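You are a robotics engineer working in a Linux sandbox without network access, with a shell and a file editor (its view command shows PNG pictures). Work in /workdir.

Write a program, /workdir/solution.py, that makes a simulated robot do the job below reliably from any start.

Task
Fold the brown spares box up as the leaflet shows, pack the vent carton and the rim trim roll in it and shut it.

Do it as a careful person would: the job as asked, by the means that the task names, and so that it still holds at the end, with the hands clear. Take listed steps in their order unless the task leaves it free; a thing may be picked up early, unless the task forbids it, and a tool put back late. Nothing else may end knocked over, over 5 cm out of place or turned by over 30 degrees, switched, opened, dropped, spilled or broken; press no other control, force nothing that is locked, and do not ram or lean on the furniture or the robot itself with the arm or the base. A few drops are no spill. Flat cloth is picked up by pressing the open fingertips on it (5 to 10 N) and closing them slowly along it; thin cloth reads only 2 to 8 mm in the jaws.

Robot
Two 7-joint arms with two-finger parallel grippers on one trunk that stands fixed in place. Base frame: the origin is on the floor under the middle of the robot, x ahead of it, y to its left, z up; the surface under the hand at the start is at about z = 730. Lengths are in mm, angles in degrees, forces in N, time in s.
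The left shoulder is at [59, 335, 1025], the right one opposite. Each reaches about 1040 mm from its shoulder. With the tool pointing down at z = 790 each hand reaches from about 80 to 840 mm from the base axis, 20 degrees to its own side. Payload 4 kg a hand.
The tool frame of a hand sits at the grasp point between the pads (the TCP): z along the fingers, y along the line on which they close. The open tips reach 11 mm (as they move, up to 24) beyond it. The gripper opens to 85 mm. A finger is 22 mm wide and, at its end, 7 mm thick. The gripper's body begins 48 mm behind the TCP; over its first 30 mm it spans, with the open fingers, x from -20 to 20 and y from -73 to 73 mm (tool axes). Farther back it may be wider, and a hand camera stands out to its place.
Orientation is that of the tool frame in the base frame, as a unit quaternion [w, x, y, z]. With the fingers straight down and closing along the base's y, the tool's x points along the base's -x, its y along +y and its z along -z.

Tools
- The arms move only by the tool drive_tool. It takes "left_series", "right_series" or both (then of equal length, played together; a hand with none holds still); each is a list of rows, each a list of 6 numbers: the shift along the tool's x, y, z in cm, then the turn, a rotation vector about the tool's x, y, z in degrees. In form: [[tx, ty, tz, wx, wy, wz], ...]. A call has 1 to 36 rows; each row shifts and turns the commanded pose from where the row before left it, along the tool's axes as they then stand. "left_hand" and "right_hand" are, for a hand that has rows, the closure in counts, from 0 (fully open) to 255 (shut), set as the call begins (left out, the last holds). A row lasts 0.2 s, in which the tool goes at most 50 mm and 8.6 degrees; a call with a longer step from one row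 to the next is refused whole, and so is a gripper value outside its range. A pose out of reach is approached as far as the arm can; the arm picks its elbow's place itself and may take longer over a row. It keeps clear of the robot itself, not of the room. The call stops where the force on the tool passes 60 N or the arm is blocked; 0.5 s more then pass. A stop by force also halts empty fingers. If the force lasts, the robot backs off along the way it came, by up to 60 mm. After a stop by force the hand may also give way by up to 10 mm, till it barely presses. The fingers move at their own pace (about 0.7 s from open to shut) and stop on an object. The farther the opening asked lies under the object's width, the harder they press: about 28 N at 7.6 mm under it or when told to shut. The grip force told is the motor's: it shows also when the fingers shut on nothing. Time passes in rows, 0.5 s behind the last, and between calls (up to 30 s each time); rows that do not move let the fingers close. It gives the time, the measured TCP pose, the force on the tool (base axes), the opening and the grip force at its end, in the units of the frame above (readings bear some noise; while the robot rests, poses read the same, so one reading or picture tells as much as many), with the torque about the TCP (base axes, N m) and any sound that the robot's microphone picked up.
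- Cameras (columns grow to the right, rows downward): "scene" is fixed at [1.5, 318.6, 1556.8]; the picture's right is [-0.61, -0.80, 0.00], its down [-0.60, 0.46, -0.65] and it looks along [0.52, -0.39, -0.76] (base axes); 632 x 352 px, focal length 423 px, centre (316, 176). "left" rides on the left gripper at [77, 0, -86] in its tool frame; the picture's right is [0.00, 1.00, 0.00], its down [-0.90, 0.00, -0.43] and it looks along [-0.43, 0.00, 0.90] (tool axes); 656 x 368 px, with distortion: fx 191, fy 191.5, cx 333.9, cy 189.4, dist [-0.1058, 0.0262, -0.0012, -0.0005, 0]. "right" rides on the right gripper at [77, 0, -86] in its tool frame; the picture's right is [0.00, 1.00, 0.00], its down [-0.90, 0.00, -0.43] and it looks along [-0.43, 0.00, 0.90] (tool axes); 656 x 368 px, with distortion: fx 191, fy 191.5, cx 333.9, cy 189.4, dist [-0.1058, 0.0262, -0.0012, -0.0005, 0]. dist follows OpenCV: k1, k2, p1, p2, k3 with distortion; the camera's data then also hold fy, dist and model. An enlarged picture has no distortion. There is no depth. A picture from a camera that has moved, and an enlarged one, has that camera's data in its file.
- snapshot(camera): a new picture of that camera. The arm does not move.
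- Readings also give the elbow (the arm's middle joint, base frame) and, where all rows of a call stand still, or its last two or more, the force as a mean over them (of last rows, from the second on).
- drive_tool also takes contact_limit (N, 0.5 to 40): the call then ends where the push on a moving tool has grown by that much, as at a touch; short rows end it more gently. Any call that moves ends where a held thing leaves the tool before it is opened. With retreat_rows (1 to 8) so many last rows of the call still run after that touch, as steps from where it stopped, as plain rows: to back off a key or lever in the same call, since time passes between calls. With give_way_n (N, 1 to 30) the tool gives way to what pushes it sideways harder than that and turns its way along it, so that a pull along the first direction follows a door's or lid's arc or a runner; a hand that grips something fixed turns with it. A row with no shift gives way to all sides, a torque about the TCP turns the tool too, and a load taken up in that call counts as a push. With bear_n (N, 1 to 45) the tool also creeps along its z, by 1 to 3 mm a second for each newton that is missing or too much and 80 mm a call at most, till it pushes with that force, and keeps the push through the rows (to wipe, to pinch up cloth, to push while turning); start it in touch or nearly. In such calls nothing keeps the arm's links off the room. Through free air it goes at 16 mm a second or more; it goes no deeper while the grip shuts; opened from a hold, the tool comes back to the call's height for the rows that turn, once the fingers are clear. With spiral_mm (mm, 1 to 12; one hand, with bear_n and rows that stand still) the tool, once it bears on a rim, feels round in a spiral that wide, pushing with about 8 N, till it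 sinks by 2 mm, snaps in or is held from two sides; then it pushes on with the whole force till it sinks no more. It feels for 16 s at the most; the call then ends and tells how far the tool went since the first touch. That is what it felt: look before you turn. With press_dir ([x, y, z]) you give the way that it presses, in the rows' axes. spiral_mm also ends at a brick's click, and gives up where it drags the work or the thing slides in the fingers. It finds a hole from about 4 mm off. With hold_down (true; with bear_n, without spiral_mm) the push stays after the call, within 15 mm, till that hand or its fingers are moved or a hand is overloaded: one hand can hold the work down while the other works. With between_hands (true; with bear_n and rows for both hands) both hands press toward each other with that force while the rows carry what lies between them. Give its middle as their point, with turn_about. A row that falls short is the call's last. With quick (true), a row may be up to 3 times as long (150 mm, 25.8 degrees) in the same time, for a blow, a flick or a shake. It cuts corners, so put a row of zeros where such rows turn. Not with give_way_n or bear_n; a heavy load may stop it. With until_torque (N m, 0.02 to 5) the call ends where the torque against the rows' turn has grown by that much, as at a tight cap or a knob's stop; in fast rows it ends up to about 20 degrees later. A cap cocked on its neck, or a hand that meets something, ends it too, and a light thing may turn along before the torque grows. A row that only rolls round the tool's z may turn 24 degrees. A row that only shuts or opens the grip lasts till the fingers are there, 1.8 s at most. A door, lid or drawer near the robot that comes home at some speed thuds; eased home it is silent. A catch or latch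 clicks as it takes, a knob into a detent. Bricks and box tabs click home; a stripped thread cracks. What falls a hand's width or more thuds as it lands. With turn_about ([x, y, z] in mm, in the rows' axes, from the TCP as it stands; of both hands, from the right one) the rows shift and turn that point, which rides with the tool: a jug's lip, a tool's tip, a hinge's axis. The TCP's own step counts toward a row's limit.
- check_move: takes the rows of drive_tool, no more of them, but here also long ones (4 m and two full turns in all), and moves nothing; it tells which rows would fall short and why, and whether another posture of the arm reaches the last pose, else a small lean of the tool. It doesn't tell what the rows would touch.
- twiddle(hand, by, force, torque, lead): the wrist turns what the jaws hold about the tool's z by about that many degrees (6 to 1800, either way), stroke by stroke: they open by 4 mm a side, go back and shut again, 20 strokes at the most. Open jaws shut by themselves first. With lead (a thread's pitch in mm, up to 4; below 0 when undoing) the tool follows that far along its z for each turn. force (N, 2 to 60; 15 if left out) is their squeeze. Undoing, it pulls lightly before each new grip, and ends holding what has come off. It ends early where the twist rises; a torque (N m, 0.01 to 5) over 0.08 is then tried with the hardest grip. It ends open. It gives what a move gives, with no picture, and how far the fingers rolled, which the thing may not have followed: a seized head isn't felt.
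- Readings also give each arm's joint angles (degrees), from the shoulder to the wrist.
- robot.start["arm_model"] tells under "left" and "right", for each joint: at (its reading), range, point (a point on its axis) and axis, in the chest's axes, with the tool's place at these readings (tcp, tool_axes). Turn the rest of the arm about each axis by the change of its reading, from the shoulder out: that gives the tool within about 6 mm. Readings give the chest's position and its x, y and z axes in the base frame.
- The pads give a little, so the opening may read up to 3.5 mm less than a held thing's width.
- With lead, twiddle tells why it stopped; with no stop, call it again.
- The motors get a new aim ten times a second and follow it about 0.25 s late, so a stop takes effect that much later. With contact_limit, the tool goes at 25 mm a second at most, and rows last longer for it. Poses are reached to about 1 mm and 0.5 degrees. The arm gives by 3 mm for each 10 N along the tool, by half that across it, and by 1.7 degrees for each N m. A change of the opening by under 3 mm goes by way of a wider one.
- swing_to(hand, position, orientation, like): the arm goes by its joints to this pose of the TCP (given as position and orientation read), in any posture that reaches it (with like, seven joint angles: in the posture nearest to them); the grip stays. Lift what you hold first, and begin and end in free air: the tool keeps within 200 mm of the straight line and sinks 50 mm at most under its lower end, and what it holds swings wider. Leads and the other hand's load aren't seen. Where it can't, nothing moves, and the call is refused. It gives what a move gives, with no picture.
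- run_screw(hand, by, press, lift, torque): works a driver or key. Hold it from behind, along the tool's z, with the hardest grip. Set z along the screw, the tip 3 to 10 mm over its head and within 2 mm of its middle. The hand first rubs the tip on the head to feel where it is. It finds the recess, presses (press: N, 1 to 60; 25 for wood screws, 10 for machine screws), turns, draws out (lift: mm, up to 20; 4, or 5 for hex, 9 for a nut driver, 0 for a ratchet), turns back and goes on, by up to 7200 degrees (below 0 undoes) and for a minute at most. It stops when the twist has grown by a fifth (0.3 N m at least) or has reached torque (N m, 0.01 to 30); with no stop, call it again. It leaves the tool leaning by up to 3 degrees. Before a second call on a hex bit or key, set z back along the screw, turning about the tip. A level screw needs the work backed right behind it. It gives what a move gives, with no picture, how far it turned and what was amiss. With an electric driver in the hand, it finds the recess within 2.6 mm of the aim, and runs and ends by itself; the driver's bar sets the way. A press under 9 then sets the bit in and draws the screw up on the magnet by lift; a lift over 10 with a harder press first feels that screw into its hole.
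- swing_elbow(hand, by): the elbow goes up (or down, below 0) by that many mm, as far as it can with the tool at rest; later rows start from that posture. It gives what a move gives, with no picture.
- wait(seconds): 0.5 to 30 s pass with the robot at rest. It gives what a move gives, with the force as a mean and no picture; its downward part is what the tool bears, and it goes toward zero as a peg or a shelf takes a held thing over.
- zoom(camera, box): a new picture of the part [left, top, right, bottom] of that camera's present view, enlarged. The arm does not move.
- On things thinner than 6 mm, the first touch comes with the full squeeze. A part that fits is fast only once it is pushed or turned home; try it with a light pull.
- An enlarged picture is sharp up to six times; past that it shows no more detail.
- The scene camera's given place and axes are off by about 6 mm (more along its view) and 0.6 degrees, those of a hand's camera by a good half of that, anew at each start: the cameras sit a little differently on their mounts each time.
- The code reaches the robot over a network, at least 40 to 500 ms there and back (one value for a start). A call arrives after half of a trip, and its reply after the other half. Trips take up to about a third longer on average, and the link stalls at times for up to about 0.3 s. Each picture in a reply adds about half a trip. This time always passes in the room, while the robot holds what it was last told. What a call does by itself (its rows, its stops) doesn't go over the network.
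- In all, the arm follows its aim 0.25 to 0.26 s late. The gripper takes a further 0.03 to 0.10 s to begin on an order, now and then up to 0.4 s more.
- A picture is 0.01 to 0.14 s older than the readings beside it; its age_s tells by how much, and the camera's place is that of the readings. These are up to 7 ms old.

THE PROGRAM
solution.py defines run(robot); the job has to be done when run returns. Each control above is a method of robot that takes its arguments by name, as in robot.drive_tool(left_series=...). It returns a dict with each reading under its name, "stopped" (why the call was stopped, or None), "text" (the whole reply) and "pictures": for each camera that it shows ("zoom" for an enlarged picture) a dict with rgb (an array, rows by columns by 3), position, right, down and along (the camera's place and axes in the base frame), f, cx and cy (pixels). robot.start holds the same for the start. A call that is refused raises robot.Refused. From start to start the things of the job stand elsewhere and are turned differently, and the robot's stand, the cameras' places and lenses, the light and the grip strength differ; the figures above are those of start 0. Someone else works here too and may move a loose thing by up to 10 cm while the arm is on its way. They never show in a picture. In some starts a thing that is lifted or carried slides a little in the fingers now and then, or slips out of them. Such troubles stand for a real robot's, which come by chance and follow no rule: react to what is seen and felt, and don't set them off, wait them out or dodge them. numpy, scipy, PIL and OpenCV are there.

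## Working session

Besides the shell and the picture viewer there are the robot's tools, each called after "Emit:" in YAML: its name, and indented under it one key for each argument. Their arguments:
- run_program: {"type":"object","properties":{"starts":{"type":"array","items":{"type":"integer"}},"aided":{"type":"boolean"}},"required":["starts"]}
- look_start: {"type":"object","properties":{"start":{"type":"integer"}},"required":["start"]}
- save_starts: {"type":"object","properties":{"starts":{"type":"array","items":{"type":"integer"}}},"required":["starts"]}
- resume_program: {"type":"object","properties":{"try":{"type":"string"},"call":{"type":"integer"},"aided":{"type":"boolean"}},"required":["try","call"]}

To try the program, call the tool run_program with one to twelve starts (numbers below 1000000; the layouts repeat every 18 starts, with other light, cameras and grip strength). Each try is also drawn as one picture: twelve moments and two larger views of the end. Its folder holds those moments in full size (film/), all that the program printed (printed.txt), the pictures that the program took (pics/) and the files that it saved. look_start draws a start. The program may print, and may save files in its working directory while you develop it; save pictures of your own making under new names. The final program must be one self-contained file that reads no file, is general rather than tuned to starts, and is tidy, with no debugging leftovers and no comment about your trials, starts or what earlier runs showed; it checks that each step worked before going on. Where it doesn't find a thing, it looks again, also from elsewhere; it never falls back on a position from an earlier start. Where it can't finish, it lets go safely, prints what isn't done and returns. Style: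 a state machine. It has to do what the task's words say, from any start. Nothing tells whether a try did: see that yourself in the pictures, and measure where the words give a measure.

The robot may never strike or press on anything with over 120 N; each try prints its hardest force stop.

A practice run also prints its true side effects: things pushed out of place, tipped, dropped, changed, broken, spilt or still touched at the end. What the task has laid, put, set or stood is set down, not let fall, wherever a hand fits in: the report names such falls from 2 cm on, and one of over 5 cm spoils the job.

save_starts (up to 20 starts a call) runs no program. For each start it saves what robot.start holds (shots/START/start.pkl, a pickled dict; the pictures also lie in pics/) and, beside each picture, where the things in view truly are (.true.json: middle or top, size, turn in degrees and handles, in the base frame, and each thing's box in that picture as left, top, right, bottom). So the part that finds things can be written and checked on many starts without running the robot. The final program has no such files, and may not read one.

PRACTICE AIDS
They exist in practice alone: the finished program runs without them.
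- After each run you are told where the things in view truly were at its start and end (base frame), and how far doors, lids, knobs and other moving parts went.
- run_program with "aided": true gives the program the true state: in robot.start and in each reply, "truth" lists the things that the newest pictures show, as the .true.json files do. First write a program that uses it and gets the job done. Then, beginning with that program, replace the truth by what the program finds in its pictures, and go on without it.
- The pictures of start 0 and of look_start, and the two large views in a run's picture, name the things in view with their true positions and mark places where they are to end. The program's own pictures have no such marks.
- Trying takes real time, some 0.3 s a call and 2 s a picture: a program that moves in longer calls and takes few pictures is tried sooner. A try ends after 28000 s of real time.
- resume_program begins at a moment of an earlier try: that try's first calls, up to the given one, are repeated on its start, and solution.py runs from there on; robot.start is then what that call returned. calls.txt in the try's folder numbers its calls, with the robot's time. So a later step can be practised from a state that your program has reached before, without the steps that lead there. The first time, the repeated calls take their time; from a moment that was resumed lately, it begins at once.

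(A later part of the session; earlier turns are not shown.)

View /workdir/dev/m1012.png

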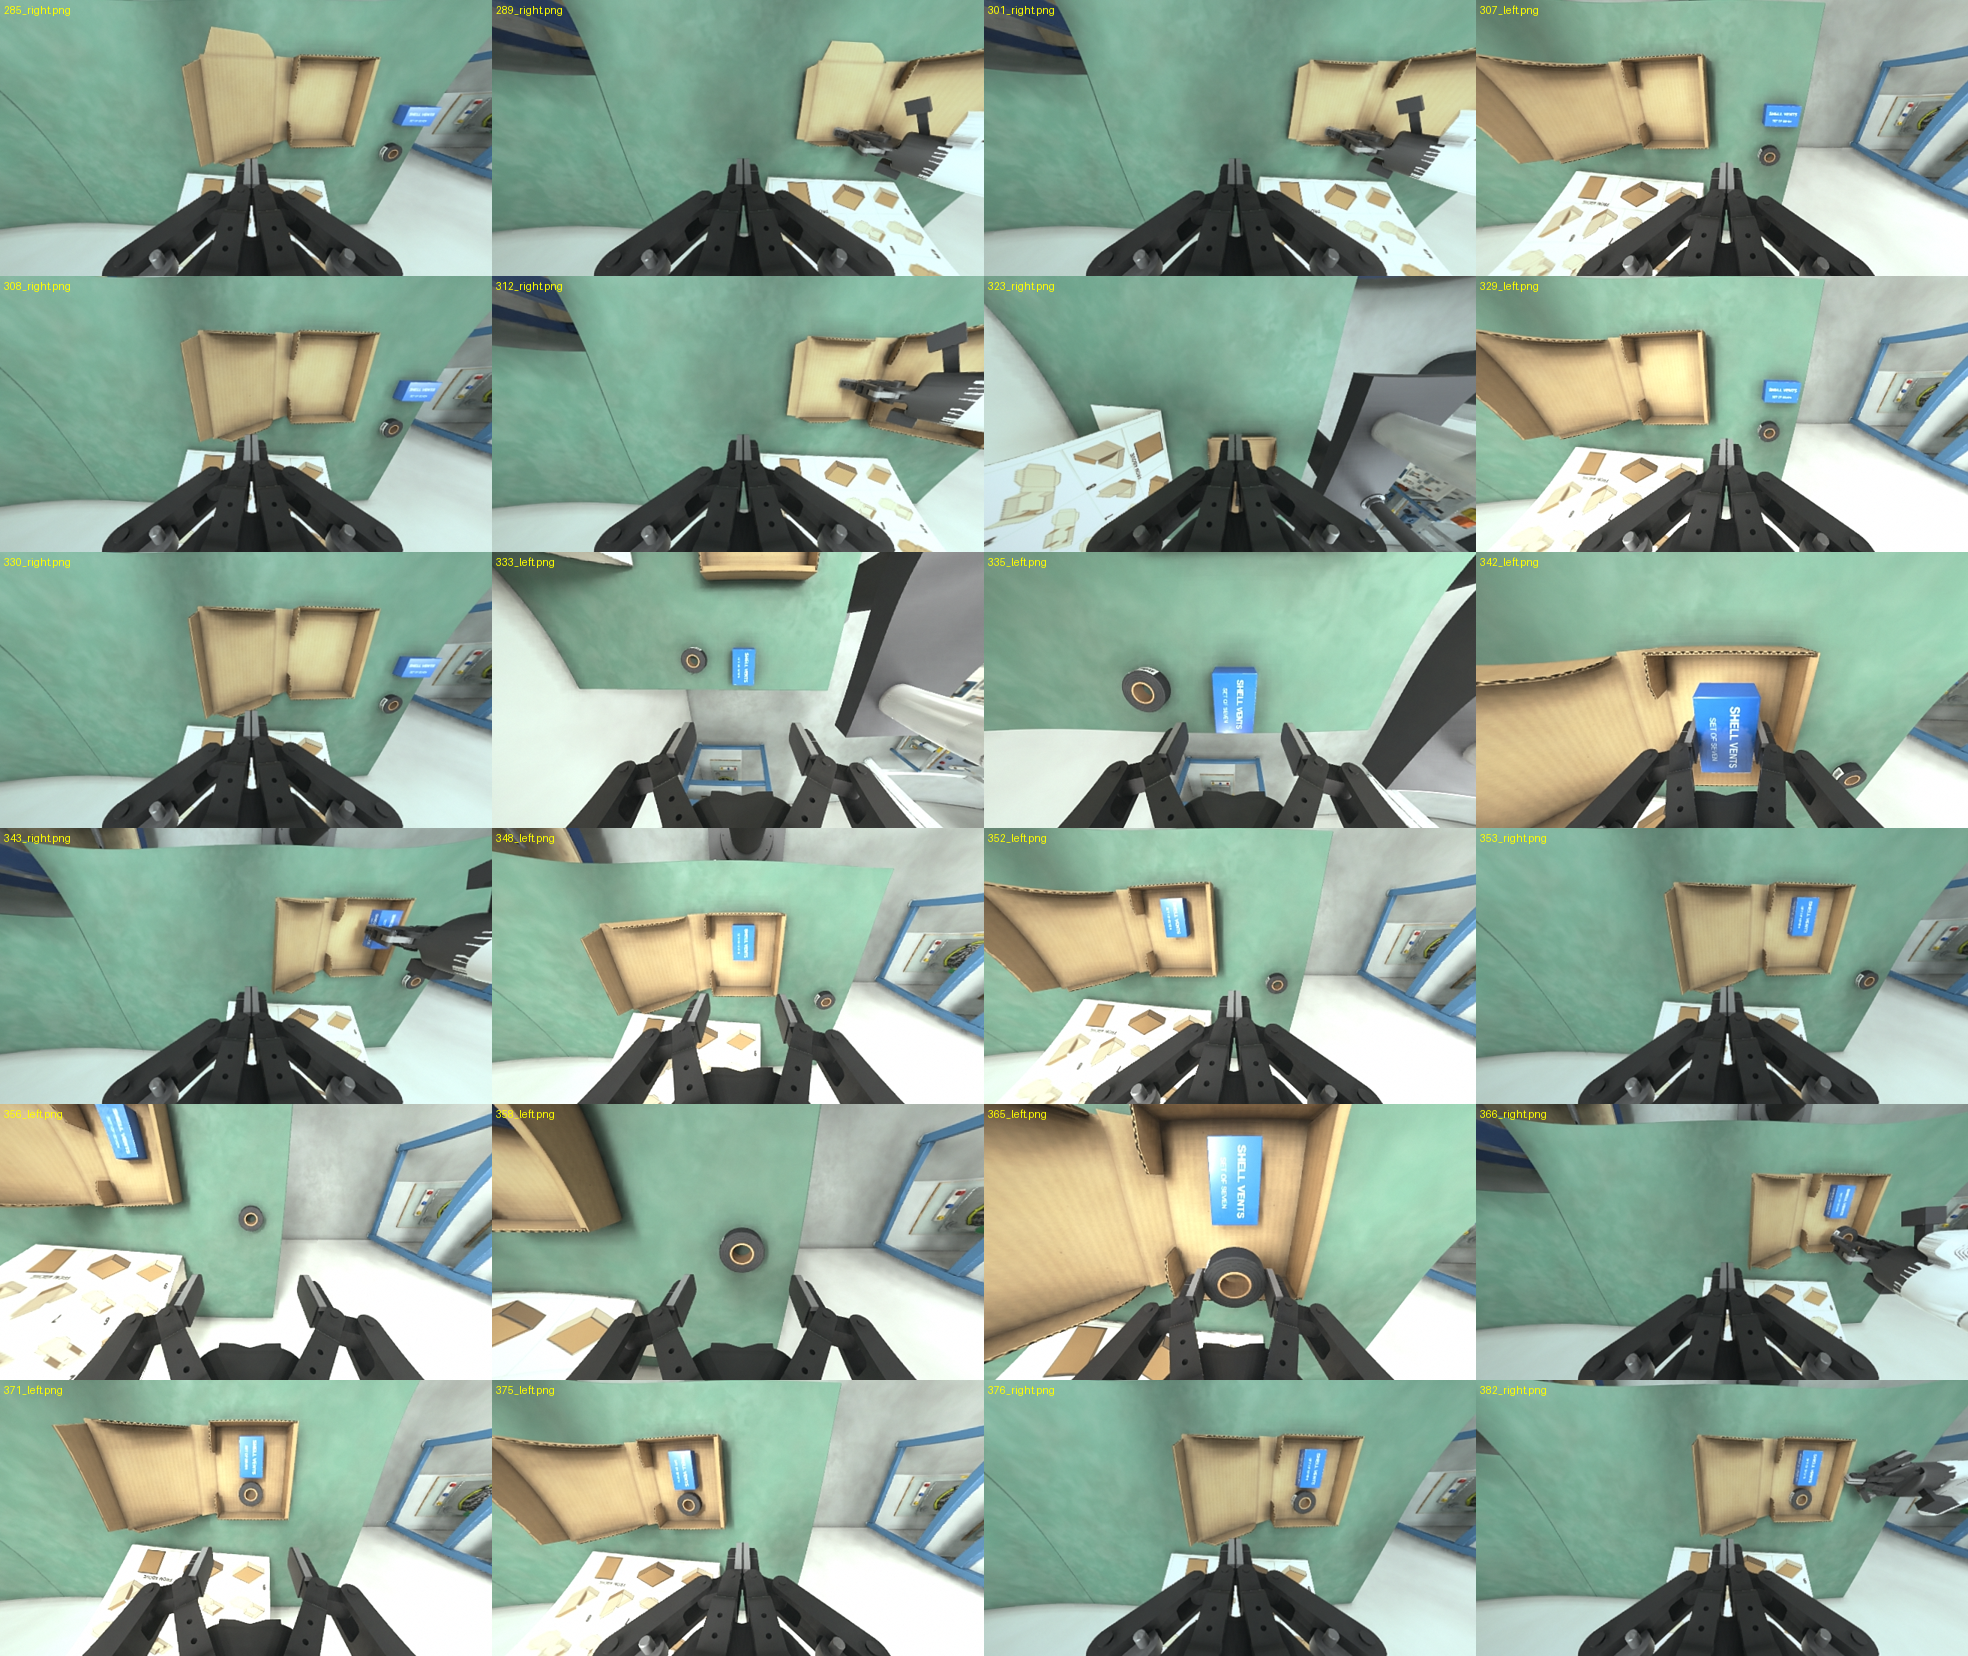

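```bash
cd /workdir && sed -n 866,880p solution.py; echo ...; grep -n "Misplaced\|hard to reach" solution.py; echo ...; grep -n -B14 -A4 "hard to reach" solution.py | head -70; echo ...; tail -95 solution.py
```

```text
        self.go_home()
        views = self.views()
        self.follow_box(views)
        for item in self.loose_items:
            self.locate_item(item, views, 320 if self.slipped else 128)

    def check_place(self):
        """Looks whether the box lies at its place with nothing in the way."""
        self.look_round()
        if self.off_place() > 18 or any(self.in_the_way(item, [self.box.frame], 14) for item in self.loose_items):
            raise Misplaced("the things are not where the work needs them")

    def off_place(self):
        ends = [(0, 150, 0), (0, -250, 0)]
        return np.linalg.norm(self.box.frame.world(ends) - self.place.world(ends), axis=1).max()
...
27:class Misplaced(Setback):
876:            raise Misplaced("the things are not where the work needs them")
1034:                raise Misplaced("an item is in the box's way")
1331:        misplaced = isinstance(setback, Misplaced)
1365:            raise Misplaced("the box has moved")
1720:            raise Misplaced("the box is hard to reach")
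...
1706-        self.go_home()
1707-
1708-    def gape(self):
1709-        return 180 - self.box.state["back wall"] - self.box.state["lid"]
1710-
1711-    def tuck_flap(self):
1712-        """With the box held by its front wall, brings the lid over and steers its flap in behind that wall."""
1713-        def on_flap(gape, fold):
1714-            # The pull on the flap draws the back wall out a little.
1715-            return flap_point(gape, fold, 22) + beyond - (2 + gape / 7.5) * Y
1716-
1717-        holder, hand = self.hand[FRONT], self.hand[REAR]
1718-        self.place = self.choose_place(SHUTTING)
1719-        if np.linalg.norm(self.place.origin - self.box.frame.origin) > 18 or abs(self.box.state["yaw"]) > 10:
1720:            raise Misplaced("the box is hard to reach")
1721-        top = vec(-18, 75, WALL_HEIGHT + 11)
1722-        for share in (0.5, 1.0):
1723-            stance = ANCHORING._replace(lean=share * ANCHORING.lean)
1724-            self.rig.drive({holder: holder.path(top + (0, 40, 170), stance=stance), hand: hand.path((20, -200, 260))})
...
        self.loose_items.remove(item)
        for other in (self.carton, self.roll):
            if other not in self.loose_items and self.locate_item(other, views, 128) and not self.in_box(other):
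                self.loose_items.append(other)
                self.to_do.insert(1, f"pack the {other.name}")

    def put_in_box(self, item):
        """Carries the item over a wall, round the lid if that is in the way, and sets it on the floor."""
        frame, route, clearance = self.box.frame, [], WALL_HEIGHT + 12
        if frame.local(item.frame.origin)[1] < BACK_HINGE:
            route = [frame.world((152, y, 0)) for y in (-300, -60)]
            clearance = max(clearance, self.box.edges()[0][:, 2].max() - self.height - 92)
        for _ in range(4):
            frame, spot = self.box.frame, self.packing_place(item)
            self.carry(item, route + [spot], clearance, frame.yaw)
            self.follow_box(self.views())
            self.rig.frame, route = Frame(0, 0, self.height), []
            if np.linalg.norm(self.box.frame.origin - frame.origin) < 8 and self.set_down(item, spot, frame.yaw):
                return
        raise Setback(f"the {item.name} does not go into the box")

    def packing_place(self, item):
        """A spot on the box's floor that leaves room for the wings, the flap and the other item."""
        frame = self.box.frame
        wanted = vec(-34 if item is self.carton else 46, -2, CARD)
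        spots = np.array([(x, y, CARD) for x in range(-46, 47, 4) for y in range(-26, 23, 4)], float)
        places = frame.world(spots)
        room = np.minimum(self.item_room(places, frame.yaw, item), self.hand_room(places, 180 + frame.yaw, item))
        return places[np.argmax(np.minimum(room, 10) - np.linalg.norm(spots - wanted, axis=1) / 30)]

    def shut_lid(self):
        self.shapes = LID_SHAPES
        self.go_home()
        self.follow_box(self.views())
        if self.gape() > TUCKED_GAPE:
            self.tuck_flap()
            self.go_home()
            self.follow_box(self.views())
        if self.gape() > TUCKED_GAPE:
            raise Setback("the flap did not stay in")
        hand, other = self.hand[REAR], self.hand[FRONT]
        self.rig.drive({hand: hand.path((0, 45, 110)), other: other.path((20, 260, 230))})
        hand.move((0, 45, WALL_HEIGHT - 3), touch=12, step=5)
        hand.move(*[hand.aimed_tip] * 5, (0, 45, 150), step=10)
        # A gape shows best from low down at the side.
        self.rig.drive({hand: hand.path((-80, -110, 150)), other: other.path((-80, 130, 150))})
        self.box.state.update(LID_SHAPES[0])
        self.follow_box(self.views())
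        if self.gape() > 5:
            raise Setback("the lid does not stay shut")
        self.go_home()

    def gape(self):
        return 180 - self.box.state["back wall"] - self.box.state["lid"]

    def tuck_flap(self):
        """With the box held by its front wall, brings the lid over and steers its flap in behind that wall."""
        def on_flap(gape, fold):
            # The pull on the flap draws the back wall out a little.
            return flap_point(gape, fold, 22) + beyond - (2 + gape / 7.5) * Y

        holder, hand = self.hand[FRONT], self.hand[REAR]
        self.place = self.choose_place(SHUTTING)
        if np.linalg.norm(self.place.origin - self.box.frame.origin) > 18 or abs(self.box.state["yaw"]) > 10:
            raise Misplaced("the box is hard to reach")
        top = vec(-18, 75, WALL_HEIGHT + 11)
        for share in (0.5, 1.0):
            stance = ANCHORING._replace(lean=share * ANCHORING.lean)
            self.rig.drive({holder: holder.path(top + (0, 40, 170), stance=stance), hand: hand.path((20, -200, 260))})
            holder.raise_elbow()
        holder.move(top + 40 * Z)
        self.hold_down(holder, hand, top, 30 * Z)
        hand.move((10, -290, 240), (10, -290, 100), stance=LENGTHWISE)
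        hand.move(*(lid_point(0.9 * a, a, 154.7) + (10, -PAD, -18) for a in range(35, 86, 10)),
                  *(lid_point(min(90, 0.9 * a), a, 135) + (10, -PAD, 0) for a in range(95, 136, 10)), step=15)
        hand.move(*(lid_point(90, a, 135) + (10, -PAD, 0) for a in (145, 149)), stance=TUCKING, step=8)
        beyond, fold = vec(18, PAD, 1), min(self.box.state["flap"], 60)
        corner = flap_point(31, fold, 0)
        hand.move(corner + (18, -PAD, 2), corner + beyond + Z, flap_point(31, fold, 20) + beyond, step=6)
        give = hand.compliance()
        hand.move(*(on_flap(gape, fold) - give @ vec(0, (fold - 50) / 8, 1.5)
                    for gape, fold in ((30, 65), (29, 75), (28, 88), (26, 96), (22, 101))), step=3)
        lag = hand.aimed_tip - hand.tip
        hand.move(*(on_flap(gape, fold) + lag for gape, fold in ((22, 101), (17, 102), (13, 101), (8.5, 98))), step=3)
        # The finger leaves the flap sideways, or it would draw the lid up again.
        clear = vec(18, hand.tip[1] + 14, WALL_HEIGHT + 2)
        hand.move(clear, clear, step=3)
        hand.move(clear + (0, 4, 60), step=10)
        holder.move(holder.tip + 4 * Z, holder.tip + (0, 60, 20), step=10)
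        self.rig.drive({holder: holder.path(holder.aimed_tip + (0, 40, 120)), hand: hand.path((20, 0, 230))})
        self.box.state.update(LID_SHAPES[4])


def run(robot):
    Job(robot).run()
```

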